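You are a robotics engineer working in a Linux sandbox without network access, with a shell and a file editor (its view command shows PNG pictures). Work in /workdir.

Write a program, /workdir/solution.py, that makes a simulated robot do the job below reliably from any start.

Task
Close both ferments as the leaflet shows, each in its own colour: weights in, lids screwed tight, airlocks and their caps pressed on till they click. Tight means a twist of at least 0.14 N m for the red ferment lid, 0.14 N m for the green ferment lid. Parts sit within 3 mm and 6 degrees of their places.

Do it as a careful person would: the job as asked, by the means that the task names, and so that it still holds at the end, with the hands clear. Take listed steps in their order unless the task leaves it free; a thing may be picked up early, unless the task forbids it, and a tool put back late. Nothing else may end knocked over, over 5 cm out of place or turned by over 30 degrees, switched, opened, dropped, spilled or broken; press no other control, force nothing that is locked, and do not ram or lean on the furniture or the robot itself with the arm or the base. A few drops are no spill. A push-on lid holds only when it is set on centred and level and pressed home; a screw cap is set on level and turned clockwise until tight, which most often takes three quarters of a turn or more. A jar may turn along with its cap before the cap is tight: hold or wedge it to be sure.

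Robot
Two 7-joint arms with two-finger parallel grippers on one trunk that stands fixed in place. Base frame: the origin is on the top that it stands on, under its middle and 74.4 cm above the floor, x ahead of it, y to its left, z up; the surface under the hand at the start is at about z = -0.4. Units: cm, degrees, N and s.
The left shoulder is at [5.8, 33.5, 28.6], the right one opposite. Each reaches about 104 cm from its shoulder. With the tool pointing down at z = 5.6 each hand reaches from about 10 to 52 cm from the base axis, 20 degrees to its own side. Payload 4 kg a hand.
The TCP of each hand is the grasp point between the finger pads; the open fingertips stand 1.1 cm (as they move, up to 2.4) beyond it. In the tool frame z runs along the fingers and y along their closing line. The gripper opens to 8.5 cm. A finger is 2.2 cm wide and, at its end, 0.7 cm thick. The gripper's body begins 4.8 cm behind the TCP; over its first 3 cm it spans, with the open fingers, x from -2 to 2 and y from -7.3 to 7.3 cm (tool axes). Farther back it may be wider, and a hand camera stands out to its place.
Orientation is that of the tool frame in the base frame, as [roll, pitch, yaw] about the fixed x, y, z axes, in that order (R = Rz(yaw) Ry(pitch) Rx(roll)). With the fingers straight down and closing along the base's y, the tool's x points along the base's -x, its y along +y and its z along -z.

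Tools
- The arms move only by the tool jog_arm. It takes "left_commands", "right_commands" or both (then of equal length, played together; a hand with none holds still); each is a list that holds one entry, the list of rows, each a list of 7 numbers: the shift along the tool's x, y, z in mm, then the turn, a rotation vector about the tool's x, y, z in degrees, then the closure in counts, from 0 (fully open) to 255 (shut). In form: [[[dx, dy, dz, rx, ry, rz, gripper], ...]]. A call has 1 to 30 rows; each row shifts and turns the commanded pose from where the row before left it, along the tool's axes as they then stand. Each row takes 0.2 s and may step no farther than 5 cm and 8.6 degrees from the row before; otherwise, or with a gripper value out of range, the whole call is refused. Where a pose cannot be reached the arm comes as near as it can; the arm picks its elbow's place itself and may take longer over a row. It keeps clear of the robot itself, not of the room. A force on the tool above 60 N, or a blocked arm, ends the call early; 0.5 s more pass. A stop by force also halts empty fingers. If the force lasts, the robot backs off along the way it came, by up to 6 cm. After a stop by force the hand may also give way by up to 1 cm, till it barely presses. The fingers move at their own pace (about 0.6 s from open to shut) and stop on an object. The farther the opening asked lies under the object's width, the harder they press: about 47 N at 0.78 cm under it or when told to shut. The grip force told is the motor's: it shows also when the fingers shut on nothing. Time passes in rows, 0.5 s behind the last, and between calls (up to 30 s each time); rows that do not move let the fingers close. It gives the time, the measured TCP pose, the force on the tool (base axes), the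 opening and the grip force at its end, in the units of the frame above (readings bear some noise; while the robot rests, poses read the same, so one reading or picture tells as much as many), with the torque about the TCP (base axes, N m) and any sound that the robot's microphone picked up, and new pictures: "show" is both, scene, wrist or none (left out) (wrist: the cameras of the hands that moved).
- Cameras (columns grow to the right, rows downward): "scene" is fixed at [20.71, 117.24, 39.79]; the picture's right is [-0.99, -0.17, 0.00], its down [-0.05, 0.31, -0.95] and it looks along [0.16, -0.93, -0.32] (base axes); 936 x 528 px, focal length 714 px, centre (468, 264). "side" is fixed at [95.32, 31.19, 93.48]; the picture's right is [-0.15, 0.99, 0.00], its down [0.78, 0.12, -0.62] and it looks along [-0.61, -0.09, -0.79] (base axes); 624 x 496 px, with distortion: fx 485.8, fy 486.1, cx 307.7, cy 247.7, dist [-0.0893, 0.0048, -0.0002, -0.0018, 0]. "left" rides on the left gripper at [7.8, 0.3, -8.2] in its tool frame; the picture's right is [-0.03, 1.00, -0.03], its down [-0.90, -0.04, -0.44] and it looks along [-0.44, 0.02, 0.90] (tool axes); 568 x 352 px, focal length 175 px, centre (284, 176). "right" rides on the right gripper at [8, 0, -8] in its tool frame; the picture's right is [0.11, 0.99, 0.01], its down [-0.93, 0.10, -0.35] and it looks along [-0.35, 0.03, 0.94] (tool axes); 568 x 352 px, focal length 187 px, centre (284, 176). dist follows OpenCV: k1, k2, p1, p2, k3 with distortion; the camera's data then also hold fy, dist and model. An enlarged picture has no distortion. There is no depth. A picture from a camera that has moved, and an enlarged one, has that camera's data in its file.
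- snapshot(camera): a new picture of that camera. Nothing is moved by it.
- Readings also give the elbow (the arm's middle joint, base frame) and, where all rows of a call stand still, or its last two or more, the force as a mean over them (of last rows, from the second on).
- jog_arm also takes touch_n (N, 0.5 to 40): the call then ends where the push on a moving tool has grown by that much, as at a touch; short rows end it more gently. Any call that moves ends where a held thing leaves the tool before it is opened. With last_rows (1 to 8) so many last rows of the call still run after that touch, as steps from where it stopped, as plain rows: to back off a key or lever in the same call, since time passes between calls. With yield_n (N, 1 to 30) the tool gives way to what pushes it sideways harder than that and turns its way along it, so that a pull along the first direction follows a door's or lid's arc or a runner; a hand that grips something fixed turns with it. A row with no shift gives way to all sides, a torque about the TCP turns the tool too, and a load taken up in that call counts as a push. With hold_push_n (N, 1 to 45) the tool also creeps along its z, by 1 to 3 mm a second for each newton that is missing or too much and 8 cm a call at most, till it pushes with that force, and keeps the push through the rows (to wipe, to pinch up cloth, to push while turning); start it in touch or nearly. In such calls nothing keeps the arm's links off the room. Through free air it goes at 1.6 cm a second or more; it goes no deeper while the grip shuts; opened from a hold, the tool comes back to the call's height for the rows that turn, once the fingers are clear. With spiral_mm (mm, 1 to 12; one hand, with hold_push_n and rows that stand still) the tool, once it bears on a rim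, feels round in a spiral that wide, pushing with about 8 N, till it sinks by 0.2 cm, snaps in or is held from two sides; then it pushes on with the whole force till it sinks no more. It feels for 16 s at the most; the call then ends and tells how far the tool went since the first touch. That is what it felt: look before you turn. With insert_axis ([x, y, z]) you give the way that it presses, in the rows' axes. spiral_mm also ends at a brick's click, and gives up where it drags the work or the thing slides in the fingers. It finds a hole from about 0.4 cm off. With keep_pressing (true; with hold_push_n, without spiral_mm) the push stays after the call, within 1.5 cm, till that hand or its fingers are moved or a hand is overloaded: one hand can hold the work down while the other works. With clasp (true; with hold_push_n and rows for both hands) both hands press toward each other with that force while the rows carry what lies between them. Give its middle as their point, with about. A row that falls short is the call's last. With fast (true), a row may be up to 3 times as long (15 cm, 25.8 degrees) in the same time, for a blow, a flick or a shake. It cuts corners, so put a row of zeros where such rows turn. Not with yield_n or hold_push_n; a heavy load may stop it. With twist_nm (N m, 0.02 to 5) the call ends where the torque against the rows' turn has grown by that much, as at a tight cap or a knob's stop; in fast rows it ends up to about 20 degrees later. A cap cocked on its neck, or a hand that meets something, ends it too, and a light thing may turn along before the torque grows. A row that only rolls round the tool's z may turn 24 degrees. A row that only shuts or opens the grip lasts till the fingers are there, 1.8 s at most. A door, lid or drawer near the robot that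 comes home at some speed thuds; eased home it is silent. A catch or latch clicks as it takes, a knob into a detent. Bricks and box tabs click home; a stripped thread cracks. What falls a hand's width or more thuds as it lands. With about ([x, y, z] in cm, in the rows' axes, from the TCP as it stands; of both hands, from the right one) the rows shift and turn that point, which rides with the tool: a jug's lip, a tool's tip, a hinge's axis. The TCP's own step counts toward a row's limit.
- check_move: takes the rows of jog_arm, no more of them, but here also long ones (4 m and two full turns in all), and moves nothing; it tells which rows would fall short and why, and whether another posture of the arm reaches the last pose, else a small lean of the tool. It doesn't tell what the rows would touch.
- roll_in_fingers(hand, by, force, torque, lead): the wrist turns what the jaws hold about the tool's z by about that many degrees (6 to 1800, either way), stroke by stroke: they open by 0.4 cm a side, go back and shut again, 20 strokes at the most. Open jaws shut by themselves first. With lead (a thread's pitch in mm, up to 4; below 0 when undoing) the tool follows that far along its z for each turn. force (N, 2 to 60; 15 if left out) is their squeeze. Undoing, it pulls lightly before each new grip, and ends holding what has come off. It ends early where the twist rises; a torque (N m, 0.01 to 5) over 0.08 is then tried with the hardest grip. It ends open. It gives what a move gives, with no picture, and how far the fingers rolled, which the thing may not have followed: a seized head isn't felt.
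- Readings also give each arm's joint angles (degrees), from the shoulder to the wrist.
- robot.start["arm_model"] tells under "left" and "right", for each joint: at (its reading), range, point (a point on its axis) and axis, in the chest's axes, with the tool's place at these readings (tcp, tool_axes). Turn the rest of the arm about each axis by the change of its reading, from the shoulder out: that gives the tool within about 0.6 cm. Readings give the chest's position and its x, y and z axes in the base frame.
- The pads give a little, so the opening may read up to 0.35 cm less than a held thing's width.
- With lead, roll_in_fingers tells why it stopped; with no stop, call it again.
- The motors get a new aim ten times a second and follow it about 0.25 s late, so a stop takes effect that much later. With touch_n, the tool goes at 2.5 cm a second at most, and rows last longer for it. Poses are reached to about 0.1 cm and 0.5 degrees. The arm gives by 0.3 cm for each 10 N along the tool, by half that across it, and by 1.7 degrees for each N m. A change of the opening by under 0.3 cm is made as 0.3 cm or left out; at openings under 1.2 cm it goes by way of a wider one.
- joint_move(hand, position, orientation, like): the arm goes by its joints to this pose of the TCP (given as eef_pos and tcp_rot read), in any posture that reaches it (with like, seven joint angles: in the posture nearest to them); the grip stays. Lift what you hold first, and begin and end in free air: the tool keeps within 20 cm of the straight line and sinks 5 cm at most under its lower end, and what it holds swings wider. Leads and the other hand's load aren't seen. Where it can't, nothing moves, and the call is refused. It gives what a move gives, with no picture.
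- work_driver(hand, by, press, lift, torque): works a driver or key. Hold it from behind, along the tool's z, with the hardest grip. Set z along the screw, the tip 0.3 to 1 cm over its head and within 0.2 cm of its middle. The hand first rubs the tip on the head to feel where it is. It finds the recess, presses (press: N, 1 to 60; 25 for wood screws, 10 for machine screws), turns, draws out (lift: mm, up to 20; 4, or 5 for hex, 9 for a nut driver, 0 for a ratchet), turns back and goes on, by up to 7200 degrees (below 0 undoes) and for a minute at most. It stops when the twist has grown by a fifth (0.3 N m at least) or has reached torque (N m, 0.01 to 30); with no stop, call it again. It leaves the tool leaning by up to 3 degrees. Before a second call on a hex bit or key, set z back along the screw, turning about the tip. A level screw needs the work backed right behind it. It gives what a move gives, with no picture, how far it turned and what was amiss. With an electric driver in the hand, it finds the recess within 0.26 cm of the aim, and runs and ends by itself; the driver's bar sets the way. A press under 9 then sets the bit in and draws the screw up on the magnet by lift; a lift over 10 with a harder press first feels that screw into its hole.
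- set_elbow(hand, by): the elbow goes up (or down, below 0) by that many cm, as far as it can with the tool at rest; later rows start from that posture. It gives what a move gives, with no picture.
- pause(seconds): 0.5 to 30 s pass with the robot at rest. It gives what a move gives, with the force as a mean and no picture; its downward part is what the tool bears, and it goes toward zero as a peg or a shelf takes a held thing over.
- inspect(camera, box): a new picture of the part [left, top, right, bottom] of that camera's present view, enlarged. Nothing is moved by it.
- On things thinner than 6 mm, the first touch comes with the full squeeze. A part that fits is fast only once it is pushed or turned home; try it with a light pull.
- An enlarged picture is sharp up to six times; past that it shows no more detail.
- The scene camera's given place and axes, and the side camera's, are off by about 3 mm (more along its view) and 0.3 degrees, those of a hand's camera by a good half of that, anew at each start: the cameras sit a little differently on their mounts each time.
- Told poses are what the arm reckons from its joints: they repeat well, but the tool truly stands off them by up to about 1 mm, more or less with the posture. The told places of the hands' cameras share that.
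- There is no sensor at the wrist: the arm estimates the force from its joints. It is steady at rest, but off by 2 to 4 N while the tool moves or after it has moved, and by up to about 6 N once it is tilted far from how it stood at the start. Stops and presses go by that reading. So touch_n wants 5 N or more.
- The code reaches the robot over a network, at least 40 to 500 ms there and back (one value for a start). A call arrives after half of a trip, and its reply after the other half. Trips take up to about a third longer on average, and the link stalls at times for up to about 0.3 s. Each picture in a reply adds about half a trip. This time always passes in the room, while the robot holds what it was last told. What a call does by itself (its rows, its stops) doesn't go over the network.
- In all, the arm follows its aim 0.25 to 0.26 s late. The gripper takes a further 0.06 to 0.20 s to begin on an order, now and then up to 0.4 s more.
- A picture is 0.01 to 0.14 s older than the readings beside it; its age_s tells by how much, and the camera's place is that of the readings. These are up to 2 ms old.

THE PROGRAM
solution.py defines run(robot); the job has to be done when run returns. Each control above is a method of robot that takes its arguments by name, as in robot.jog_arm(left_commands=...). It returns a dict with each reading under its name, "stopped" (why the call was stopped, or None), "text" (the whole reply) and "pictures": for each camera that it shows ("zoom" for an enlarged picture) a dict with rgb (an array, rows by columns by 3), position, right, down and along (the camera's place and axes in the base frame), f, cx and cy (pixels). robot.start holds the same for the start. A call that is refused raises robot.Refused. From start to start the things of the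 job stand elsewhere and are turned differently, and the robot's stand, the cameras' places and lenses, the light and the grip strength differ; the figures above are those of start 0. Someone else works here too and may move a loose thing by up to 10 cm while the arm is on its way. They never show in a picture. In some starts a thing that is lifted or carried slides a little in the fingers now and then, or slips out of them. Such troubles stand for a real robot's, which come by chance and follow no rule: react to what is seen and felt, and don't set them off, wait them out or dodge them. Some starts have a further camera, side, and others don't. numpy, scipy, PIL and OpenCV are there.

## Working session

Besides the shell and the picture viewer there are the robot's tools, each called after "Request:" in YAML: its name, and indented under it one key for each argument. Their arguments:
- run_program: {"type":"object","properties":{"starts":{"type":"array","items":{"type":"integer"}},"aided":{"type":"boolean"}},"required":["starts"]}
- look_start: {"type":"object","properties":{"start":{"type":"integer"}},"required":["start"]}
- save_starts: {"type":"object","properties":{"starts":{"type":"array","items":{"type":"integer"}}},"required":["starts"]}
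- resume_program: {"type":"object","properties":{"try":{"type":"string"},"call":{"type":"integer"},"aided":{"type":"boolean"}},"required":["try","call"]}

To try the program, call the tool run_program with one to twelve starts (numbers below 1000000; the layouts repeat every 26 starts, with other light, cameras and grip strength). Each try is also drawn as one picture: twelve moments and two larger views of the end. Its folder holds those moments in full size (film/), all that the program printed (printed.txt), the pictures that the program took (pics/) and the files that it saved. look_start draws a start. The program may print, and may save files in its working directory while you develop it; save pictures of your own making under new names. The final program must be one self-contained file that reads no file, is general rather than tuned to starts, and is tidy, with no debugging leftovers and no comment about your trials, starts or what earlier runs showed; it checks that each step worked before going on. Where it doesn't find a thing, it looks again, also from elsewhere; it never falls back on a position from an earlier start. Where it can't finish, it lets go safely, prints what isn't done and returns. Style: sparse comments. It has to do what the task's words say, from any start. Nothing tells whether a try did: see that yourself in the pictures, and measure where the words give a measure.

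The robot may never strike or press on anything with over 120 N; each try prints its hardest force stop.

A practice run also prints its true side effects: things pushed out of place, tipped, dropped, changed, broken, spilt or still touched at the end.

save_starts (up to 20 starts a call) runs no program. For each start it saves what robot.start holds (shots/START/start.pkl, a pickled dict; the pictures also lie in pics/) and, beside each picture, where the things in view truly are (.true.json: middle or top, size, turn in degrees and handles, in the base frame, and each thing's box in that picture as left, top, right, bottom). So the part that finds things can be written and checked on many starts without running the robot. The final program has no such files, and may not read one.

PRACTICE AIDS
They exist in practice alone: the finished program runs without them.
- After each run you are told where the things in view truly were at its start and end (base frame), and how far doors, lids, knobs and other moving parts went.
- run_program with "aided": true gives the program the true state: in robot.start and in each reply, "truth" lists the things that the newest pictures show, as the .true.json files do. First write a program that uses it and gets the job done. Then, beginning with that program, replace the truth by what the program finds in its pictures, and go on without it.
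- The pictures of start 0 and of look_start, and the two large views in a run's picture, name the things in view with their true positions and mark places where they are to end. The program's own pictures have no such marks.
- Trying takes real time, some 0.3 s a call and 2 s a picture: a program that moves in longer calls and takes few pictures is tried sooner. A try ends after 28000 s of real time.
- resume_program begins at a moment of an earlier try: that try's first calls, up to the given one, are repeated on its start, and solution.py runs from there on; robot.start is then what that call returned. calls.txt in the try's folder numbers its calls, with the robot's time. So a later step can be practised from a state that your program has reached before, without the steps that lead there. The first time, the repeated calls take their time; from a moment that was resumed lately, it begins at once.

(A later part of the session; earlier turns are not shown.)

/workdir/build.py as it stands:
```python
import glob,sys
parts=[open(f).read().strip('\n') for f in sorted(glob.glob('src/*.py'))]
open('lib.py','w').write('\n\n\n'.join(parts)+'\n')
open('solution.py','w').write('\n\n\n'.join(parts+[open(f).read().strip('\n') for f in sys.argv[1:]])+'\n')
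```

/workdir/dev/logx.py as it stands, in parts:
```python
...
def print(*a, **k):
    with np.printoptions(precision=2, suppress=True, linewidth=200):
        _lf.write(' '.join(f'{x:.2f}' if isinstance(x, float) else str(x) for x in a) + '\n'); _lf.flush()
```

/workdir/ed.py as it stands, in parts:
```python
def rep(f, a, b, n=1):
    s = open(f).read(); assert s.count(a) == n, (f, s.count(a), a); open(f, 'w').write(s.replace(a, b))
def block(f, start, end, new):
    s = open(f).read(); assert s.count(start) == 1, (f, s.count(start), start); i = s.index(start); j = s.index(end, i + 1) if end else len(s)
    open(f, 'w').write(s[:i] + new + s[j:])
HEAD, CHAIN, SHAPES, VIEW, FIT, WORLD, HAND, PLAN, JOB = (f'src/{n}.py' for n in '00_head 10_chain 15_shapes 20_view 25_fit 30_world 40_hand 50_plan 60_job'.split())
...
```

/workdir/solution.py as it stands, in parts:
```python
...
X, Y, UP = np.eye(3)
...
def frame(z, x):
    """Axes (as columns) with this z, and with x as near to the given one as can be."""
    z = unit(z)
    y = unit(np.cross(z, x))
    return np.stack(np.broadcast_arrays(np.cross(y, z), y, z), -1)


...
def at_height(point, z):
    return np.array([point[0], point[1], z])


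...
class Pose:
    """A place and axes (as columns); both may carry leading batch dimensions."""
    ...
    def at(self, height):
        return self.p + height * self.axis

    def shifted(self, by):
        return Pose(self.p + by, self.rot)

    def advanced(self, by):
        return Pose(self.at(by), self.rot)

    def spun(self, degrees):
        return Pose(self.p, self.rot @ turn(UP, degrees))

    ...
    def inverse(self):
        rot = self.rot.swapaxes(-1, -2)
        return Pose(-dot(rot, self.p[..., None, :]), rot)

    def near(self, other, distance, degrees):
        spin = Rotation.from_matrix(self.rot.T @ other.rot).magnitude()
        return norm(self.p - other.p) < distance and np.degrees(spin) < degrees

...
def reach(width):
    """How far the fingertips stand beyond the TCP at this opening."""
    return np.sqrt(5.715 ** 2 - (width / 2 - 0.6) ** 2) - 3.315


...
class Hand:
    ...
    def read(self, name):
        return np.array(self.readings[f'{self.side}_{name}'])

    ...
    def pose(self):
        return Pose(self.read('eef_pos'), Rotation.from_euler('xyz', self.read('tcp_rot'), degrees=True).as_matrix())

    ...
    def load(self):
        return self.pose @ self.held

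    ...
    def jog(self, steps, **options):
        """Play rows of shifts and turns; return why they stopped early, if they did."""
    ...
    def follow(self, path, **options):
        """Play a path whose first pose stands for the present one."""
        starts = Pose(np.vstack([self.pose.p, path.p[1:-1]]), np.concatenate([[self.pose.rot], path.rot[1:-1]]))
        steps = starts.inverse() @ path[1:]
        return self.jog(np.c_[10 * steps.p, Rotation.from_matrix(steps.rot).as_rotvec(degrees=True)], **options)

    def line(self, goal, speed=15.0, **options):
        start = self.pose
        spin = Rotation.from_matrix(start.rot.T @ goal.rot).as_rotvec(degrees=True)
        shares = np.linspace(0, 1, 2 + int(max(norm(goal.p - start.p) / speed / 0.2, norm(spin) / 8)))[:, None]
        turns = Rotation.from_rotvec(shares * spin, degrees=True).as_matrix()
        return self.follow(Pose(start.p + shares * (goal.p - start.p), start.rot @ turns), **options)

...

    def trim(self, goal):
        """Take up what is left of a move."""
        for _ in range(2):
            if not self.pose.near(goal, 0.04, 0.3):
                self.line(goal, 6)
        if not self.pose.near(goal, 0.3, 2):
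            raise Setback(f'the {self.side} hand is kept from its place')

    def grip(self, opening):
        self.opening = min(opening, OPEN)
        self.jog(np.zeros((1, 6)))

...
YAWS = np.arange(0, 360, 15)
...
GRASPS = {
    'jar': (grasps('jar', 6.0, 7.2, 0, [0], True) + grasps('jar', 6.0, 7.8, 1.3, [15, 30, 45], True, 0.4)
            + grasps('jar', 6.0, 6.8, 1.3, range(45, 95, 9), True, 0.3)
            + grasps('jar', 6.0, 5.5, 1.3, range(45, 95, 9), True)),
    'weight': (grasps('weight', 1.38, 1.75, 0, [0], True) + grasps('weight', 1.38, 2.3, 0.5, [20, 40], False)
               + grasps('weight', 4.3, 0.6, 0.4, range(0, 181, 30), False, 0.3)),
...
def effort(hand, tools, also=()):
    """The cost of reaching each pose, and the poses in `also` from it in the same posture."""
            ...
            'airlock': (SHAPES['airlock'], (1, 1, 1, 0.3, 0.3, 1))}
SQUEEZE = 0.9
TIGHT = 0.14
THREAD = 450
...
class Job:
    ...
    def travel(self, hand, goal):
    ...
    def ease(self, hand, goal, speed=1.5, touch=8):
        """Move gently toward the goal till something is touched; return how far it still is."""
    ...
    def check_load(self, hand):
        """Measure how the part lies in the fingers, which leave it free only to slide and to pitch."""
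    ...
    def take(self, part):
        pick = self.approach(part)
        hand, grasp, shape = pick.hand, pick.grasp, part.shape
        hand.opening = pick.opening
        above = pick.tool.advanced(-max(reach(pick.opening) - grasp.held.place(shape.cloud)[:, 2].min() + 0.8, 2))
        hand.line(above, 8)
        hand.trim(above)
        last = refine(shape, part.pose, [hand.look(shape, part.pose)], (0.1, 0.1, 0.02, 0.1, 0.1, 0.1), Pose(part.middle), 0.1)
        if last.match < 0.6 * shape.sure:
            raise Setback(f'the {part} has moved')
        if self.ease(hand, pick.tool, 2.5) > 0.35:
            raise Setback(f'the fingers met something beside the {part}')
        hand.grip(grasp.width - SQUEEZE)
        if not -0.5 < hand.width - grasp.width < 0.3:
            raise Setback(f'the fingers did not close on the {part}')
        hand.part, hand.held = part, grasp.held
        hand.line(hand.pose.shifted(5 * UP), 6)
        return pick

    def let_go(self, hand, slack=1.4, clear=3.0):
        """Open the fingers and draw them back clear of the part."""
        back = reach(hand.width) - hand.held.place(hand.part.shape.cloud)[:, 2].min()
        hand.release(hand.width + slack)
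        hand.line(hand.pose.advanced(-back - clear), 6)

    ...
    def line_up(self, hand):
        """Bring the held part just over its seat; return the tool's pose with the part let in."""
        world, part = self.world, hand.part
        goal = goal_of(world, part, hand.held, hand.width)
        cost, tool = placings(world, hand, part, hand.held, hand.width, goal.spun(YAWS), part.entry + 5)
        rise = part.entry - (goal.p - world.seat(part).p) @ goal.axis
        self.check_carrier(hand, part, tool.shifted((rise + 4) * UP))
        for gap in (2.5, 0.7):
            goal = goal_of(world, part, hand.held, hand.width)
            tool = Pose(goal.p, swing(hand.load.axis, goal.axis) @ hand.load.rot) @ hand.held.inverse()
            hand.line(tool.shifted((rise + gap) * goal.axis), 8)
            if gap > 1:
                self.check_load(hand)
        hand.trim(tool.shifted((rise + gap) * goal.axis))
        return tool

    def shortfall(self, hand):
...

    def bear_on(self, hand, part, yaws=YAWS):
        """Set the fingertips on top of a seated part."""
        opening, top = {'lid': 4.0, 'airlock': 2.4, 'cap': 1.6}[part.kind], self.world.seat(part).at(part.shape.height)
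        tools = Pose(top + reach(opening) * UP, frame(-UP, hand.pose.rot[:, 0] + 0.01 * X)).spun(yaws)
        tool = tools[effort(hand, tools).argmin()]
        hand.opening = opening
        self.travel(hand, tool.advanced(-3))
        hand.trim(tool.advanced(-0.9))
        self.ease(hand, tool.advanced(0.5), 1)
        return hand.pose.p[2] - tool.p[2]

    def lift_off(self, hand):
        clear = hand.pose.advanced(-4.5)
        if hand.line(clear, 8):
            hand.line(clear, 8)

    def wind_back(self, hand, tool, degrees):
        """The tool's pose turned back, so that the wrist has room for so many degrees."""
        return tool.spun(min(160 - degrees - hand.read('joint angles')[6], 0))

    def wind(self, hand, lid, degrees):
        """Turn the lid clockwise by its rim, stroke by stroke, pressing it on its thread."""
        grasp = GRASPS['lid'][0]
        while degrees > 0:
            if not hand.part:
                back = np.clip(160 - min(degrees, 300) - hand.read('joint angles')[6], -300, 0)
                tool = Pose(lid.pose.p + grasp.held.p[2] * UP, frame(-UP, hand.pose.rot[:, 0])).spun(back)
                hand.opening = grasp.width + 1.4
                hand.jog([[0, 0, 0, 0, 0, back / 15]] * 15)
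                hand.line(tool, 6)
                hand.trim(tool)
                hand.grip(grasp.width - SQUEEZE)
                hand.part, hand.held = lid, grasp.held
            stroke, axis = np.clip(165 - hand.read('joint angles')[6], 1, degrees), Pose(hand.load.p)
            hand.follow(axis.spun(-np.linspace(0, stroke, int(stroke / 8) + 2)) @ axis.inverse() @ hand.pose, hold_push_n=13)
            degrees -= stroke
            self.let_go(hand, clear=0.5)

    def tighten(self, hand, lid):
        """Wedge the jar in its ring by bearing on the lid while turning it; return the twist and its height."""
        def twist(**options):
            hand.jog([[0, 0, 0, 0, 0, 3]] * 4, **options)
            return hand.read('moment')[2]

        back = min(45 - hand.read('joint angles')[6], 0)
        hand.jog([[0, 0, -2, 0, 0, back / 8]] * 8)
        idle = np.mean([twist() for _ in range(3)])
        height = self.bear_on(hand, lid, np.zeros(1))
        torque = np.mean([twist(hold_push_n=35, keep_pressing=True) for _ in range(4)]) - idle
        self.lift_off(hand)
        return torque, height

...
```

```bash
cd /workdir; cat src/50_plan.py; cat dev/debug.py dev/rec.py dev/logx.py lg.sh ed.py
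```

```text
# ---------------------------------------------------------------- choosing grasps and ways

YAWS = np.arange(0, 360, 15)
TOO_COSTLY = 7


@dataclass
class Grasp:
    """A way to hold a part: `held` is its pose in the tool frame; direct ones allow fitting it."""
    held: Pose
    width: float
    direct: bool
    cost: float


def grasps(kind, width, height, depth, leans, direct, cost=0.0):
    """Grasps with the axis, at this height, lying depth behind the fingertips and leaning off the tool."""
    found = []
    for lean in {wrap(sign * lean) for lean in leans for sign in (1, -1)}:
        tool = Pose(height * UP, DOWN @ turn(Y, lean)).advanced(depth - reach(width))
        if SHAPES[kind].distance(tool.place(np.vstack(tool_blocks(width)[8:]))).min() > 0.4:
            found.append(Grasp(tool.inverse(), width, direct, cost + 0.5 * min(abs(lean) / 60, 1.5)))
    return found


GRASPS = {
    'jar': (grasps('jar', 6.0, 7.2, 0, [0], True) + grasps('jar', 6.0, 7.8, 1.3, [15, 30, 45], True, 0.4)
            + grasps('jar', 6.0, 6.8, 1.3, range(45, 95, 9), True, 0.3)
            + grasps('jar', 6.0, 5.5, 1.3, range(45, 95, 9), True)),
    'weight': (grasps('weight', 1.38, 1.75, 0, [0], True) + grasps('weight', 1.38, 2.3, 0.5, [20, 40], False)
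               + grasps('weight', 4.3, 0.6, 0.4, range(0, 181, 30), False, 0.3)),
    'lid': grasps('lid', 6.1, 0.3, 0, [0], True) + grasps('lid', 6.1, 1.0, 0.4, range(20, 181, 20), False),
    'airlock': (grasps('airlock', 3.2, 5.5, 0, [0], True)
                + grasps('airlock', 3.2, 6.0, 0.9, range(15, 91, 15), True)),
    'bell': (grasps('bell', 2.1, 2.6, 0, [0], True) + grasps('bell', 2.1, 3.1, 0.6, range(15, 91, 15), True)
             + grasps('bell', 2.1, 3.0, 0.3, [45, 60], True, 0.3) + grasps('bell', 2.1, 1.2, 0, [180], False)),
    'cap': grasps('cap', 3.82, 0.3, 0, [0], True) + grasps('cap', 3.82, 0.8, 0.2, range(20, 181, 20), False),
}


@dataclass
class Pick:
    hand: Hand
    grasp: Grasp
    tool: Pose
    opening: float
    cost: float
    rest: Pose = None

    @property
    def hover(self):
        return self.tool.advanced(-8)


def pinch(gaps, wanted, weight):
    """The cost of gaps that are narrower than wanted; steep once they close."""
    cost = weight * np.maximum(1 - gaps / wanted, 0) ** 2 + 10 * np.maximum(-gaps, 0)
    return cost.max(-1) + 2 * cost.mean(-1)


def crowding(world, tools, opening, without=()):
    """The cost of how near the tool comes to things at each of these poses."""
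    blocks = tool_blocks(opening)
    gaps, fingers = world.gaps(tools.place(np.vstack(blocks)), without), sum(map(len, blocks[:4]))
    return pinch(gaps[..., :fingers], 0.5, 1.2) + pinch(gaps[..., fingers:], 2.5, 3)


def effort(hand, tools, also=()):
    """The cost of reaching each pose, and the poses in `also` from it in the same posture."""
    chain = hand.chain
    postures = chain.easiest(tools)
    strains = [chain.strain(postures)] + [chain.strain(chain.nearest(other, postures)) for other in also]
    bulges = tools.place(np.array([chain.wrist, chain.wrist / 2, 0.6 * hand.mount.p]))
    beside_other = pinch(norm(bulges[..., :2] - chain.shoulder[:2] * [1, -1]) - 16, 9, 2)
    return np.max(strains, axis=0) + beside_other + np.abs(postures - hand.posture).max(1) / 700


def placings(world, hand, part, held, width, targets, rise):
    """The least cost and its tool pose for bringing a held part down from `rise` to any of the targets."""
    tools = targets @ held.inverse()
    costs = effort(hand, tools, [tools.shifted(rise * UP), tools.advanced(-6)])
    able = costs < TOO_COSTLY
    if able.any():
        without = [other for other in world.parts.values() if other is part or other.fitted
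                   and other.kind != 'lid' and norm((other.pose.p - targets.p[0])[:2]) < 1]
        costs[able] += np.maximum(crowding(world, tools[able], width + 1, without),
                                  crowding(world, tools[able].advanced(-5), width + 1, without))
    return costs.min(), tools[costs.argmin()]


def goal_of(world, part, held, width):
    """Where the part is let go: on its seat, or as near it as the fingers can follow."""
    seat = world.seat(part)
    if part.kind != 'bell':
        return seat
    free_length = held.inverse().place(tool_blocks(width)[0])[:, 2].min()
    return seat.advanced(part.entry - free_length + 0.15)


def free_spots(world, part):
    """Level places with room to set the part down."""
    spots = [board.place(grid(np.arange(-8, 9, 2), np.arange(-5, 6, 2), [THICK])) for board in world.boards]
    spots.append(world.stand.place(grid(np.arange(-21, 22, 3), np.arange(-15, 16, 3), [0])))
    chosen = []
    for group in spots:
        around = world.gaps(group[:, None] + np.vstack([circle(r, 3, 8) for r in (1, 3, 5)]), [part]).min(1)
        room = around + 0.2 * world.gaps(group + 6 * UP, [part]) - 0.02 * np.abs(group[:, 0] - 34)
        if around[room.argmax()] > 2:
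            chosen.append(group[room.argmax()])
    return chosen


def resting_place(world, hand, part, held, width):
    """The cost, tool pose and final attitude of the best way to set a held part down."""
    lying = [(90, 2.5)] if part.kind in ('jar', 'airlock', 'bell') else []
    tilts = {'airlock': [], 'jar': [0, 8], 'bell': [0, 8]}.get(part.kind, [0, 15, 30, 45])
    options = [(np.inf, None, None)]
    for spot, (tilt, price) in itertools.product(free_spots(world, part), [(t, t / 25) for t in tilts] + lying):
        for rot in turn(Y, [tilt, -tilt][:1 + (tilt > 0)]):
            local = Pose(at_height(-rot[:, 2] * part.shape.height / 2, part.shape.underside(rot[:, 2])), rot)
            cost, tool = placings(world, hand, part, held, width, Pose(spot).spun(YAWS) @ local, 8)
            options.append((cost + price, tool, tool @ held if tilt == 90 else Pose(spot)))
    return min(options, key=lambda option: option[0])


def picks(world, hand, part, direct):
    """For each grasp, the best way for this hand to take the part from where it is."""
    for grasp in GRASPS[part.kind]:
        if direct and not grasp.direct:
            continue
        tools = Pose(part.pose.p, any_frame(part.pose.axis)).spun(YAWS) @ grasp.held.inverse()
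        costs = grasp.cost + effort(hand, tools, [tools.advanced(-8), tools.shifted(8 * UP)])
        costs += 2 * tools.rot[:, 2, 1] ** 2 + 0.004 * norm(part.pose.p - hand.chain.shoulder)
        able = (costs < TOO_COSTLY) & (tools.axis[:, 2] < 0.1)
        if able.any():
            tools, options = tools[able], []
            costs = costs[able] + crowding(world, tools, grasp.width, [part]) / 2
            for slack, price in ((2.2, 0), (1.1, 0.3)):
                opening = grasp.width + slack
                way = [crowding(world, tools.advanced(-back), opening, [part]) for back in (0, 3, 8)]
                total = costs + price + np.max(way, axis=0)
                options.append(Pick(hand, grasp, tools[total.argmin()], opening, total.min()))
            yield min(options, key=lambda pick: pick.cost)


def choose_pick(world, hands, part):
    """The best pick from which the part can be fitted, or else be set down to be taken anew."""
    best = Pick(None, None, None, 0, 4 * TOO_COSTLY)
    for direct in (True, False):
        detour = 0 if direct else 4
        if best.cost < detour + 1:
            break
        options = [pick for hand in hands for pick in picks(world, hand, part, direct)]
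        for pick in sorted(options, key=lambda pick: pick.cost):
            held, width = pick.grasp.held, pick.grasp.width
            if pick.cost + detour > best.cost:
                break
            if direct:
                targets = goal_of(world, part, held, width).spun(YAWS)
                cost, _ = placings(world, pick.hand, part, held, width, targets, part.entry + 5)
            else:
                cost, _, pick.rest = resting_place(world, pick.hand, part, held, width)
            pick.cost += cost + detour
            best = min(best, pick, key=lambda pick: pick.cost)
    if best.hand is None:
        raise Setback(f'no way to take the {part}')
    return best


def route(world, hand, other, goal, posture):
    """Poses that lead to the goal, straight in the joints and raised as far as things require."""
    chain, start, cloud = hand.chain, hand.pose, hand.cloud
    other_arm = other.chain.spine(other.read('joint angles')[None])[0]
    options = []
    for top in world.table + np.array([0, 14, 20, 27, 35, 45]):
        ends = [Pose(at_height(end.p, max(end.p[2], top)), end.rot) for end in (start, goal)]
        knots = [hand.posture, chain.nearest(ends[0], hand.posture)[0], chain.nearest(ends[1], posture)[0], posture]
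        fine = np.vstack([np.linspace(a, b, 40) for a, b in itertools.pairwise(knots)])
        poses = chain.forward(fine)
        steps = poses[:-1].inverse() @ poses[1:]
        rows = np.maximum(norm(steps.p) / 4, np.degrees(Rotation.from_matrix(steps.rot).magnitude()) / 7)
        clock = np.concatenate([[0], np.cumsum(rows + 1e-6)])
        ticks = np.linspace(0, clock[-1], int(clock[-1]) + 2)
        postures = np.stack([np.interp(ticks, clock, joint) for joint in fine.T], 1)
        path, spine = chain.forward(postures), chain.spine(postures)
        gaps = world.gaps(path.place(cloud), [hand.part]).min(1)
        gaps = np.minimum(gaps, norm(spine[:, :, None] - other_arm).min((1, 2)) - 16)
        gaps = np.minimum(gaps, world.gaps(spine[:, 8:16]).min(1) - 2.5)
        cost = pinch(gaps[1:-1, None], 3.5, 3).sum() + 0.1 * len(ticks)
        options.append((cost + np.maximum(-chain.slack(postures), 0).sum(), path))
    return min(options, key=lambda option: option[0])[1]


def overlooks(hand, point, rings):
    """Tool poses, fingers down, that have the camera on these rings (radius, height) over the point."""
    eyes = point + np.vstack([circle(radius, height, 8) for radius, height in rings])
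    tools = Pose(eyes)[:, None] @ ORIGIN.spun(YAWS[::3]) @ Pose(np.zeros(3), DOWN) @ Pose(-hand.mount.p)
    return Pose(tools.p.reshape(-1, 3), tools.rot.reshape(-1, 3, 3))


def vantages(world, hand, shape, pose, tools, count, without):
    """Tool poses, out of these, from which the shape is best seen from different sides."""
    points = pose.place(shape.ring_points)
    eyes = (tools @ hand.mount).p
    seen = hand.would_see(tools, points) & ~world.hides(points, eyes, without)
    costs = effort(hand, tools) + 0.02 * norm(tools.p - tools.p.mean(0)) + 3 * (1 - seen.mean(1))
    costs += pinch(world.gaps(tools.place(hand.cloud), [hand.part]), 3, 4)
    chosen = []
    for _ in range(count):
        chosen.append(costs.argmin())
        costs += 4 * ramp(angle(eyes - pose.p, eyes[chosen[-1]] - pose.p), 24, 5)
        costs += angle(tools.rot[..., 0], tools.rot[chosen[-1], :, 0]) / 300
    return [tools[i] for i in reversed(chosen)]
import os, traceback
cv2.setNumThreads(1)
_J = {'fits': []}
def _name(p): return {'jar': {'red': 'chilli jar', 'green': 'gherkin jar'}[p.ferment], 'weight': 'pickle weight', 'bell': 'airlock bell', 'lid': p.ferment + ' ferment lid', 'airlock': p.ferment + ' airlock', 'cap': p.ferment + ' airlock cap'}[p.kind]
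def _true(p, pose=None):
    pose = pose or p.pose; ts = _J['robot'].truth.get(_name(p))
    return min(ts, key=lambda t: norm(pose.at(p.shape.height / 2) - t['centre'])) if ts and pose else None
def _err(p, pose=None):
    pose = pose or p.pose; t = _true(p, pose)
    if pose is None: return 'NONE'
    m = pose.at(p.shape.height / 2)
    with np.printoptions(precision=2, suppress=True):
        return f'at {m} tilt {angle(pose.axis, UP):.1f}' + (f" err {m - t['centre']} true tilt {t['tilt']}" if t else '')
_refine = refine
def refine(shape, pose, views, *a, **k):
    f = _refine(shape, pose, views, *a, **k); _J.setdefault('fits', []).append((shape, f, views)); del _J['fits'][:-6]; return f
def _crop(v, shape, pose, size=300):
    P, px, n, l = v.trace(shape, pose); lo, hi = px.min(0), px.max(0); c = (lo + hi) / 2; h = (hi - lo).max() * .62; k = size / 2 / h
    im = cv2.warpAffine(np.clip(v.rgb, 0, 255).astype(np.uint8)[..., ::-1].copy(), np.c_[np.eye(2) * k, size / 2 - k * c], (size, size), flags=cv2.INTER_CUBIC)
    for q in px[(l > 0) & v.shows(P)]: cv2.circle(im, tuple(int(round(x * 16)) for x in (q - c) * k + size / 2), 16, (255, 0, 0), -1, cv2.LINE_AA, 4)
    return im
def _draw(tag, pose=None):
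    shape, f, views = _J['fits'][-1]; views = _J.pop('views', views); os.makedirs('dbg', exist_ok=True); n = _J['robot'].n
    h = _J.get('hand'); name = [k for k, s in SHAPES.items() if s is shape]
    with open('fits.pkl', 'ab') as o: pickle.dump(dict(tag=tag, n=n, shape=name and name[0], pose=_plain(pose or f.pose), prior=_plain(_J.pop('prior', None)), tool=h and _plain(h.pose), match=f.match, part=str(_J.get('part')), truth=dict(_J['robot'].truth),
        views=[dict(rgb=cv2.imencode('.png', np.uint8(np.clip(v.rgb, 0, 255)))[1], clear=cv2.imencode('.png', v.clear)[1], position=v.eye, right=v.axes[0], down=v.axes[1], along=v.axes[2], f=v.f, cx=v.centre[0] + .5, cy=v.centre[1] + .5) for v in views]), o)
    for i, v in enumerate(views):
        im = _crop(v, shape, pose or f.pose)
        for c, w in (((0, 0, 0), 3), ((255, 255, 255), 1)): cv2.putText(im, f'{n} {tag}', (2, 14), 0, .5, c, w)
        cv2.imwrite(f'dbg/{n:04d}_{tag}_{i}.png', im)
def _ms(n): return 'm ' + ' '.join(f'{f.match:.2f}' for _, f, _ in _J['fits'][-n:])
def _hook(cls, name, after=None, before=None):
    f = getattr(cls, name)
    def g(self, *a, **k):
        if before: before(self, *a, **k)
        try: r = f(self, *a, **k)
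        except Setback as e:
            if after and name in ('jog', 'check_carrier', 'check_load'): after(self, 'EXC', *a, **k)
            raise
        if after: after(self, r, *a, **k)
        return r
    setattr(cls, name, g)
def _t(): return f"[{_J['robot'].n} {_J['job'].readings['clock']:.0f}s]"
def _jog(h, r, steps, **k):
    ex = [x for x in h.readings['text'].split('\n') if not x.startswith(('left_', 'right_', 'chest', 'clock')) and 'joints allow' not in x and x.strip()]
    if k or r or ex or not np.any(steps): print('      ', _t(), h.side[0], len(steps), {a: b for a, b in k.items() if a != 'insert_axis'} or '', h.pose.p, 'F', h.read('contact_force'), 'Mz', float(h.read('moment')[2]), 'w', h.width, float(h.read('gripper_force')), 'j7', int(h.read('joint angles')[6]), ex or '', *(['short', float(_J['job'].shortfall(h))] if h.part and k else []))
_hook(Hand, 'jog', _jog)
_hook(Hand, 'swing_to', before=lambda h, g, q: h.pose.near(g, .1, 1) or print('   SWING', _t(), h.pose.p, g.p, q, h.read('joint angles')))
_hook(Hand, 'calibrate', lambda h, r: print('calib', h.side, h.correction.p, _ms(1)))
def _sv(j, r):
    print(_t(), 'survey table', j.world.table, 'stand', j.world.stand.p, len(j.world.boards))
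    for p in j.world.parts.values():
        t = _true(p)
        if not t or norm(p.middle - t['centre']) > .5 or abs(angle(p.pose.axis, UP) - t['tilt']) > 6: print('  ', p, _err(p))
_hook(Job, 'survey', _sv)
def _cf(j, r, p, views): print('   confirm', _t(), r, _ms(5), _err(p), _J.pop('open', '')); _J['views'] = views; _draw('loc-' + p.kind, p.pose if r else None)
_hook(Job, 'confirm', _cf, lambda *a: _J['fits'].clear())
_hook(Job, 'hunt', lambda j, r, p: print('   HUNT', _t(), p, _err(p), _ms(6)))
def _cl(j, r, h): d = _J['held'].inverse() @ h.held; print('   load', _t(), r or '', _ms(3), 'moved', h.held.p - _J['held'].p, angle(d.axis, UP), _err(h.part, h.load)); _draw('held-' + h.part.kind, h.load)
_hook(Job, 'check_load', _cl, lambda j, h: _J.update(held=h.held, hand=h, prior=h.load))
def _cc(j, r, h, p, hover): c = j.world.carrier(p); print('   carrier', _t(), r or '', _ms(2), 'moved', j.world.seat(p).p - _J['seat'].p, _err(c) if c else ''); _draw('for-' + p.kind)
_hook(Job, 'check_carrier', _cc, lambda j, h, p, hv: _J.update(seat=j.world.seat(p)))
def _ap(j, k, p): print('   pick', _t(), k.hand.side, 'cost', k.cost, 'lean', angle(k.grasp.held.axis, -UP), 'tooltilt', angle(k.tool.axis, -UP), 'open', k.opening, 'STAGE' if k.rest else '', k.hand.read('joint angles').round())
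_hook(Job, 'approach', _ap)
_hook(Job, 'take', lambda j, k, p: print('   taken', _ms(1)))
def _ft(j, r, p):
    c = j.world.carrier(p); t = _true(p); u = _true(c) if c else None
    if t and (u or not c):
        base = np.array(u['centre']) - c.shape.height / 2 * UP if c else j.world.ring(p.ferment).p
        print('   DONE', _t(), 'true foot on carrier', np.array(t['centre']) - p.shape.height / 2 * UP - base, 'tilt', t['tilt'], 'yaw', t['yaw'], u and u['yaw'])
_hook(Job, 'fit', _ft, lambda j, p: (print(_t(), f'{time.time() - _J["t0"]:.0f}r', '==', p), _save(j), _J.update(part=p)))
def _save(j):
    import gzip
    with gzip.open(f"state_{_J['robot'].n}.pkl", 'wb', 1) as f: pickle.dump(_plain({'world': j.world, 'hands': j.hands, 'readings': {k: v for k, v in j.readings.items() if k != 'pictures'}}), f)
def _plain(o):
    if isinstance(o, (list, tuple)): return type(o)(map(_plain, o))
    if isinstance(o, dict): return {k: _plain(v) for k, v in o.items()}
    if isinstance(o, np.ndarray) and o.size > 1e6: return np.float16(np.minimum(o, 7))
    if type(o).__name__ in globals() and hasattr(o, '__dict__'): return {'__cls': type(o).__name__, **{k: _plain(v) for k, v in vars(o).items() if k not in ('robot', 'readings')}}
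    return o
def _rich(o):
    if isinstance(o, (list, tuple)): return type(o)(map(_rich, o))
    if isinstance(o, np.ndarray) and o.dtype == np.float16: return np.float32(o)
    if isinstance(o, dict):
        d = {k: _rich(v) for k, v in o.items()}
        if '__cls' not in d: return d
        r = object.__new__(globals()[d.pop('__cls')]); vars(r).update(d); return r
    return o
def _restore(robot, fn):
    import gzip
    d = _rich(pickle.load(gzip.open(fn))); first = pickle.load(open(os.path.dirname(fn) + '/first.pkl', 'rb'))
    now, robot.start = robot.start, first; j = Job(robot); j.readings.update(d['readings']); j.readings.update(now); j.world = d['world']
    for h, g in zip(j.hands, d['hands']): vars(h).update(vars(g))
    real = j.survey
    def once(): j.survey = real
    j.survey = once; robot.n = int(fn.split('_')[-1][:-4]); return j
_open = openness
def openness(s, p, vs):
    r = _open(s, p, vs); _J['open'] = f'open {r:.2f} ' + _ms(2)
    if abs(p.axis[2]) < .5: print('   end', _J.pop('open')); _draw('end', p)
    return r
def _cs(j, r, h, p, tol): print('   seated', _t(), r, _ms(1), p.pose.p - j.world.seat(p).p); _draw('in-' + p.kind)
_hook(Job, 'check_seated', _cs)
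def _tg(j, r, h, p): print('   tight', _t(), np.array(r), 'turned', (_J['rel'] - _rel(j, p) - 200) % 360 + 200 if _true(p) else '')
def _rel(j, p): return _true(p) and _true(p)['yaw'] - _true(j.world.carrier(p))['yaw']
_hook(Job, 'tighten', _tg, lambda j, h, p: _true(p) and print('   wound', (_J['rel'] - _rel(j, p) - 200) % 360 + 200))
_hook(Job, 'screw_on', None, lambda j, h, t: _J.update(rel=_rel(j, h.part)))
def run(robot):
    _J['t0'] = time.time(); _J['robot'] = robot if hasattr(type(robot), 'replay') else Rec(robot); _J['job'] = _restore(_J['robot'], RESUME) if 'RESUME' in globals() else Job(_J['robot']); pickle.dump(_J['robot'].start, open('first.pkl', 'wb'))
    try: _J['job'].run()
    except (Exception, SystemExit): print('CRASH', traceback.format_exc().replace('\n', '\n>'))
    print(_t(), 'END', time.time() - _J['t0'])
class Rec:
    def __init__(s, robot):
        s._r = robot; s.start = robot.start; s.Refused = robot.Refused; s._f = open('rec.pkl', 'wb'); s.n = 0; s.truth = {}; s._put('start', {}, robot.start)
    def _put(s, name, kw, r):
        for t in r.get('truth', []): s.truth[t['name']] = [u for u in r['truth'] if u['name'] == t['name']]
        r = dict(r); r['pictures'] = {k: dict(c, rgb=cv2.imencode('.png', c['rgb'])[1]) for k, c in r.get('pictures', {}).items()}
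        pickle.dump((name, kw, r), s._f); s._f.flush()
    def __getattr__(s, name):
        def call(**kw):
            s.n += 1
            try: r = getattr(s._r, name)(**kw)
            except s.Refused as e:
                s._put(name, kw, {'refused': str(e)}); print('REFUSED', name, e); raise
            s._put(name, kw, r); return r
        return call
import pickle, time, sys
_lf = open('log.txt', 'a')
def print(*a, **k):
    with np.printoptions(precision=2, suppress=True, linewidth=200):
        _lf.write(' '.join(f'{x:.2f}' if isinstance(x, float) else str(x) for x in a) + '\n'); _lf.flush()
#!/bin/bash
# lg.sh rundir [width] [v]  (v: with jog lines)
cat runs/$1/log.txt | grep -v '^  File\|^    [a-z~^]\|^ *[~^]*$' | { [ -n "$3" ] && cat || grep -v '^       \[' ; } | sed "s/; the commanded pose.*got//; s/ ([a-z]* hand): the force on the tool changed by as much as was asked/ TOUCH/; s/ferment's //; s/{'touch_n': \([0-9]*\)}/t\1/; s/  */ /g" | cut -c1-${2:-220}
def rep(f, a, b, n=1):
    s = open(f).read(); assert s.count(a) == n, (f, s.count(a), a); open(f, 'w').write(s.replace(a, b))
def block(f, start, end, new):
    s = open(f).read(); assert s.count(start) == 1, (f, s.count(start), start); i = s.index(start); j = s.index(end, i + 1) if end else len(s)
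    open(f, 'w').write(s[:i] + new + s[j:])
HEAD, CHAIN, SHAPES, VIEW, FIT, WORLD, HAND, PLAN, JOB = (f'src/{n}.py' for n in '00_head 10_chain 15_shapes 20_view 25_fit 30_world 40_hand 50_plan 60_job'.split())
DBG = 'dev/debug.py'
```

View /workdir/start0/pics/000_scene.png

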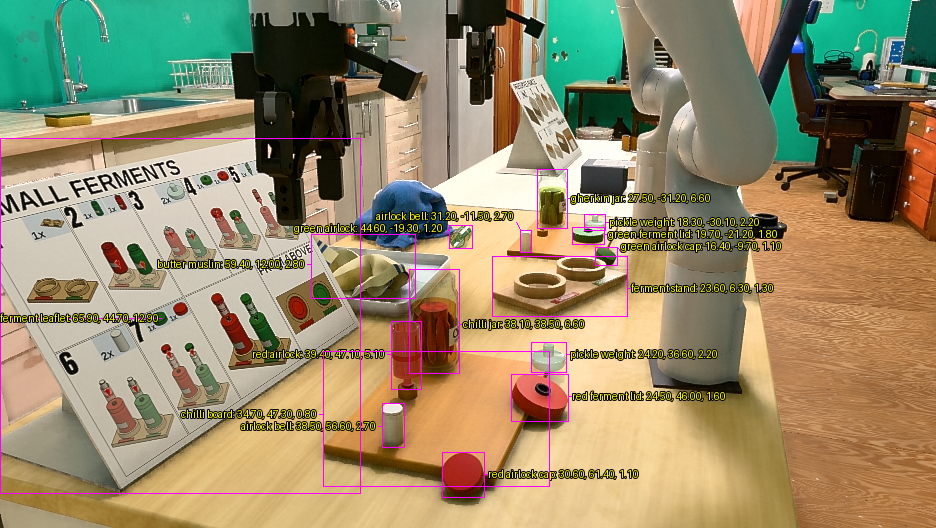

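```bash
cd /workdir; cat > tmp/e.py <<'EOF'
from ed import *
block(JOB, "    def bear_on(", "    def lift_off(", '''    def bear_on(self, hand, part):
        """Set the fingertips on top of a part; return how far it stands above its seat."""
        top, opening = TOPS[part.kind]
        tool = Pose(self.world.seat(part).at(top + reach(opening)), frame(-UP, hand.pose.rot[:, 0] + 0.01 * X))
        hand.grip(opening)
        if not hand.pose.near(tool, 6, 10):
            tool = tool.spun(YAWS[effort(hand, tool.spun(YAWS)).argmin()])
            self.travel(hand, tool.advanced(-3))
        hand.trim(tool.advanced(-1))
        self.ease(hand, tool.advanced(0.6), 1)
        return hand.pose.p[2] - tool.p[2]

''')
block(JOB, "    def wind_back(", "    def wind(", "")
rep(JOB, "SQUEEZE = 0.9\n", "# Where the fingertips can bear on a part: the height of its top and the opening that meets it.\nTOPS = {'lid': (1.6, 4.0), 'airlock': (8.5, 2.4), 'cap': (1.3, 1.6)}\nSQUEEZE = 0.9\n")
block(JOB, "    def wind(", "    def tighten(", '''    def wind(self, hand, lid, degrees):
        """Turn the lid clockwise by its rim, stroke by stroke, pressing it on its thread."""
        grasp, seat = GRASPS['lid'][0], self.world.seat(lid)
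        while degrees > 0:
            if not hand.part:
                hand.opening = grasp.width + 1.4
                hand.wind_back(min(degrees, 300))
                foot = at_height(seat.p, max(lid.pose.p[2], seat.p[2]))
                hand.trim(Pose(foot + grasp.held.p[2] * UP, frame(-UP, hand.pose.rot[:, 0])))
                hand.grip(grasp.width - SQUEEZE)
                hand.part, hand.held = lid, grasp.held
            stroke, axis = np.clip(hand.room, 1, degrees), Pose(hand.load.p)
            turns = axis.spun(-np.linspace(0, stroke, int(stroke / 8) + 2)) @ axis.inverse()
            hand.follow(turns @ hand.pose, hold_push_n=13)
            degrees -= stroke
            self.let_go(hand, clear=0.5)

''')
rep(JOB, """        back = min(45 - hand.read('joint angles')[6], 0)
        hand.jog([[0, 0, -2, 0, 0, back / 8]] * 8)
""", """        hand.line(hand.pose.advanced(-1.5))
        hand.wind_back(110)
""")
rep(JOB, """        hand.part, hand.held = part, grasp.held
        hand.line(hand.pose.shifted(5 * UP), 6)""", """        foot = (hand.pose.inverse() @ part.pose).p
        hand.part, hand.held = part, Pose(foot * [1, 0, 1], grasp.held.rot)
        hand.line(hand.pose.shifted(5 * UP), 6)""")
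rep(HAND, '''    @property
    def cloud(self):''', '''    @property
    def room(self):
        """How far the wrist can still turn clockwise."""
        return 165 - self.read('joint angles')[6]

    @property
    def cloud(self):''')
rep(HAND, '''    def trim(self, goal):
        """Take up what is left of a move."""
        for _ in range(2):''', '''    def wind_back(self, room):
        back = room + 5 - self.room
        if back > 0:
            rows = int(back / 20) + 1
            self.jog([[0, 0, 0, 0, 0, -back / rows]] * rows)

    def trim(self, goal):
        """Go straight to the goal, and take up what is left of the move."""
        for _ in range(3):''')
rep(JOB, """        hand.line(above, 8)
        hand.trim(above)""", """        hand.trim(above)""")
rep(JOB, """            hand.line(tool.shifted((rise + gap) * goal.axis), 8)
            if gap > 1:
                self.check_load(hand)
        hand.trim(tool.shifted((rise + gap) * goal.axis))
        return tool""", """            if gap > 1:
                hand.line(tool.shifted((rise + gap) * goal.axis), 8)
                self.check_load(hand)
        hand.trim(tool.shifted((rise + gap) * goal.axis))
        return tool""")
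EOF
python3 -c "import sys; sys.path.insert(0,'.'); exec(open('tmp/e.py').read())"; python3 build.py dev/logx.py dev/rec.py dev/debug.py; python3 -c "
import solution as s, pickle
d=pickle.load(open('shots/0/start.pkl','rb')); print(d['arm_model']['left']['range'])"; ./lg.sh 013_start10 200 | head -70
```

```text
[[-175.0, 175.0], [-126.0, 126.0], [-175.0, 175.0], [2.0, 145.0], [-175.0, 175.0], [-117.0, 117.0], [-175.0, 175.0]]
calib left [-0.03 0.02 0.11] m 0.88
calib right [-0.03 0.06 0. ] m 0.86
[87 116s] survey table -0.45 stand [31.81 19.94 -0.45] 2
[87 116s] 181r == red jar
 confirm [96 164s] True m 0.69 0.41 0.69 0.68 0.69 at [43.47 41.84 6.5 ] tilt 0.0 err [ 0.07 0.04 -0. ] true tilt 0
 pick [97 167s] left cost 0.25 lean 0.00 tooltilt 0.00 open 8.20 [-26. 20. -16. 109. 7. 52. -9.]
 taken m 0.64
 carrier [109 185s] m 0.73 0.74 moved [-0.01 0.07 0.13] 
 load [111 188s] m 0.49 0.49 moved [-0.11 -0.04 0.04] 0.19 at [33.73 25.2 11.13] tilt 0.1 err [ 0.03 -0. -0.07] true tilt 0
 DONE [118 198s] true foot on carrier [ 0.08 -0.05 0.17] tilt 0 yaw -118.00 None
[118 198s] 291r == green jar
 confirm [124 207s] True m 0.68 0.41 0.68 0.62 0.68 at [ 30.72 -27.65 6.47] tilt 0.0 err [ 0.02 -0.05 -0.03] true tilt 0
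 pick [125 210s] left cost 0.42 lean 0.00 tooltilt 0.00 open 8.20 [ 65. 55. -7. 43. 6. 82. -10.]
 taken m 0.58
 carrier [136 227s] m 0.77 0.79 moved [-0.04 -0.07 0. ] 
 load [138 230s] m 0.52 0.52 moved [-0. 0.01 -0.01] 0.52 at [30.57 14.49 11.18] tilt 0.6 err [-0.03 -0.01 -0.02] true tilt 1
 DONE [145 241s] true foot on carrier [-0. 0.03 0.17] tilt 0 yaw -89.00 None
[145 241s] 356r == red weight
 confirm [149 246s] True m 0.79 0.68 0.79 0.78 at [28.58 40.55 1.66] tilt 32.4 err [-0.02 0.05 -0.14] true tilt 33
 pick [150 248s] left cost 4.83 lean 40.00 tooltilt 14.13 open 3.58 STAGE [-17. 20. 18. 127. -17. 48. 36.]
 taken m 0.73
 load [157 257s] m 0.70 0.74 moved [-0.01 -0. 0.17] 2.75 at [28.59 40.57 6.53] tilt 30.2 err [-0.01 -0.03 -0.07] true tilt 32
 confirm [168 277s] True m 0.83 0.77 0.84 0.84 0.83 at [35.2 -0. 0.92] tilt 0.0 err [ 0.1 -0.1 -0.08] true tilt 0
 pick [169 279s] left cost 0.28 lean 0.00 tooltilt 0.00 open 3.58 [ 46. 31. -4. 104. 3. 45. -6.]
 taken m 0.84
 carrier [180 293s] m 0.59 0.56 moved [ 0.16 -0.08 -0.19] at [33.98 25.17 6.64] tilt 0.0 err [ 0.08 -0.03 -0.16] true tilt 0
 load [182 296s] m 0.84 0.84 moved [-0.17 0.01 -0.03] 1.03 at [33.92 25.26 16.29] tilt 1.0 err [ 0.02 -0.04 -0.11] true tilt 0
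 DONE [190 310s] true foot on carrier [ 0.1 -0.1 7.85] tilt 0 yaw 56.00 -119.00
[190 310s] 461r == green weight
 confirm [198 330s] True m 0.78 0.56 0.78 0.82 at [ 37.54 -13.95 1.72] tilt 28.4 err [ 0.04 -0.05 0.02] true tilt 29
 pick [199 332s] right cost 0.76 lean 0.00 tooltilt 28.41 open 3.58 [ 5. 48. -24. 84. 4. 76. 93.]
 taken m 0.81
 carrier [208 344s] m 0.59 0.57 moved [ 0.07 -0.01 0.02] at [30.57 14.46 6.85] tilt 0.0 err [ 0.07 -0.04 0.05] true tilt 0
 load [210 346s] m 0.77 0.77 moved [-0.07 -0.02 0.09] 0.36 at [30.6 14.4 16.4] tilt 0.3 err [ 0.1 0. -0.1] true tilt 1
 DONE [217 358s] true foot on carrier [0. 0. 7.85] tilt 0 yaw 69.00 -89.00
[217 358s] 525r == red lid
 confirm [224 377s] True m 0.85 0.36 0.85 0.89 0.85 at [34.97 51.33 1.84] tilt 0.0 err [0.07 0.13 0.04] true tilt 0
 pick [225 379s] left cost 0.30 lean 0.00 tooltilt 0.00 open 8.30 [-40. 23. -10. 122. 7. 36. -34.]
 taken m 0.90
 carrier [237 398s] m 0.55 0.67 moved [0.02 0.06 0.13] at [34. 25.23 6.77] tilt 0.0 err [ 0.1 -0.07 -0.03] true tilt 0
 load [239 401s] m 0.88 0.88 moved [-0.02 -0. -0.01] 0.17 at [34. 25.15 15.94] tilt 0.2 err [ 0.1 -0.05 0.04] true tilt 0
 DONE [254 431s] true foot on carrier [ 0. 0. 10.55] tilt 0 yaw 8.00 -119.00
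[254 431s] 651r == green lid
 confirm [259 442s] True m 0.92 0.58 0.92 0.89 0.92 at [ 22.5 -17.95 1.8 ] tilt 0.0 err [ 0.1 0.05 -0. ] true tilt 0
 pick [260 444s] left cost 0.94 lean 0.00 tooltilt 0.00 open 8.30 [ 73. 42. 1. 83. -1. 55. -102.]
 taken m 0.84
 carrier [271 460s] m 0.66 0.66 moved [ 0.02 0.04 -0.03] at [30.59 14.5 6.82] tilt 0.0 err [ 0.09 -0. 0.02] true tilt 0
 load [273 463s] m 0.84 0.84 moved [-0.07 -0.01 0.04] 0.31 at [30.46 14.52 15.99] tilt 0.4 err [ 0.06 0.02 -0.01] true tilt 0
 DONE [288 501s] true foot on carrier [ 0. 0. 10.25] tilt 0 yaw 172.00 -90.00
[288 501s] 779r == red airlock
 confirm [294 514s] False m 0.14 0.17 0.16 0.16 at [37.55 38.83 2.4 ] tilt 90.0 err [-5.05 -1.87 -0. ] true tilt 90
Trying again: the red airlock is not where it was.
 HUNT [304 531s] red airlock at [42.77 40.67 2.17] tilt 90.6 err [ 0.17 -0.03 -0.23] true tilt 90 m 0.40 0.18 0.15 0.24 0.35 0.30
[304 531s] 810r == red airlock
 confirm [308 538s] True m 0.66 0.48 0.66 0.67 at [42.72 40.69 2.38] tilt 90.2 err [ 0.12 -0.01 -0.02] true tilt 90
 pick [309 540s] left cost 1.21 lean 90.00 tooltilt 0.23 open 5.40 [ 4. 23. 22. 120. -14. 39. 16.]
 taken m 0.65
 carrier [321 558s] m 0.78 0.78 moved [-0.13 0.16 0.31] at [33.87 25.39 12.53] tilt 0.0 err [-0.03 -0.01 -0.07] true tilt 0
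 load [323 560s] m 0.64 0.62 moved [-0.04 -0.02 -0.07] 0.70 at [33.9 25.41 20.32] tilt 0.7 err [-0. 0.01 -0.08] true tilt 0
 DONE [332 574s] true foot on carrier [0. 0. 0.75] tilt 0 yaw -18.00 8.00
[332 574s] 875r == green airlock
 confirm [338 589s] True m 0.79 0.63 0.79 0.77 0.79 at [ 31.6 -18.95 4.91] tilt 0.0 err [ 0.1 -0.05 -0.09] true tilt 0
 pick [339 591s] right cost 0.26 lean 0.00 tooltilt 0.00 open 5.40 [ 23. 10. -6. 126. 1. 44. -0.]
 taken m 0.78
 carrier [350 606s] m 0.81 0.81 moved [ 0.05 -0.02 0.09] at [30.63 14.48 12.36] tilt 0.0 err [ 0.13 -0.02 0.06] true tilt 0
 load [352 608s] m 0.80 0.80 moved [-0.06 -0.01 0.01] 0.06 at [30.72 14.51 20.07] tilt 0.3 err [ 0.12 0.01 -0.03] true tilt 0
 DONE [361 623s] true foot on carrier [0. 0. 0.75] tilt 0 yaw -68.00 172.00
[361 623s] 943r == red bell
 confirm [368 642s] True m 0.90 0.90 0.88 0.88 at [46.67 60.9 2.68] tilt 0.0 err [ 0.17 0. -0.02] true tilt 0
 pick [369 645s] left cost 0.31 lean 0.00 tooltilt 0.00 open 4.30 [-32. 35. 4. 92. -3. 54. 7.]
```

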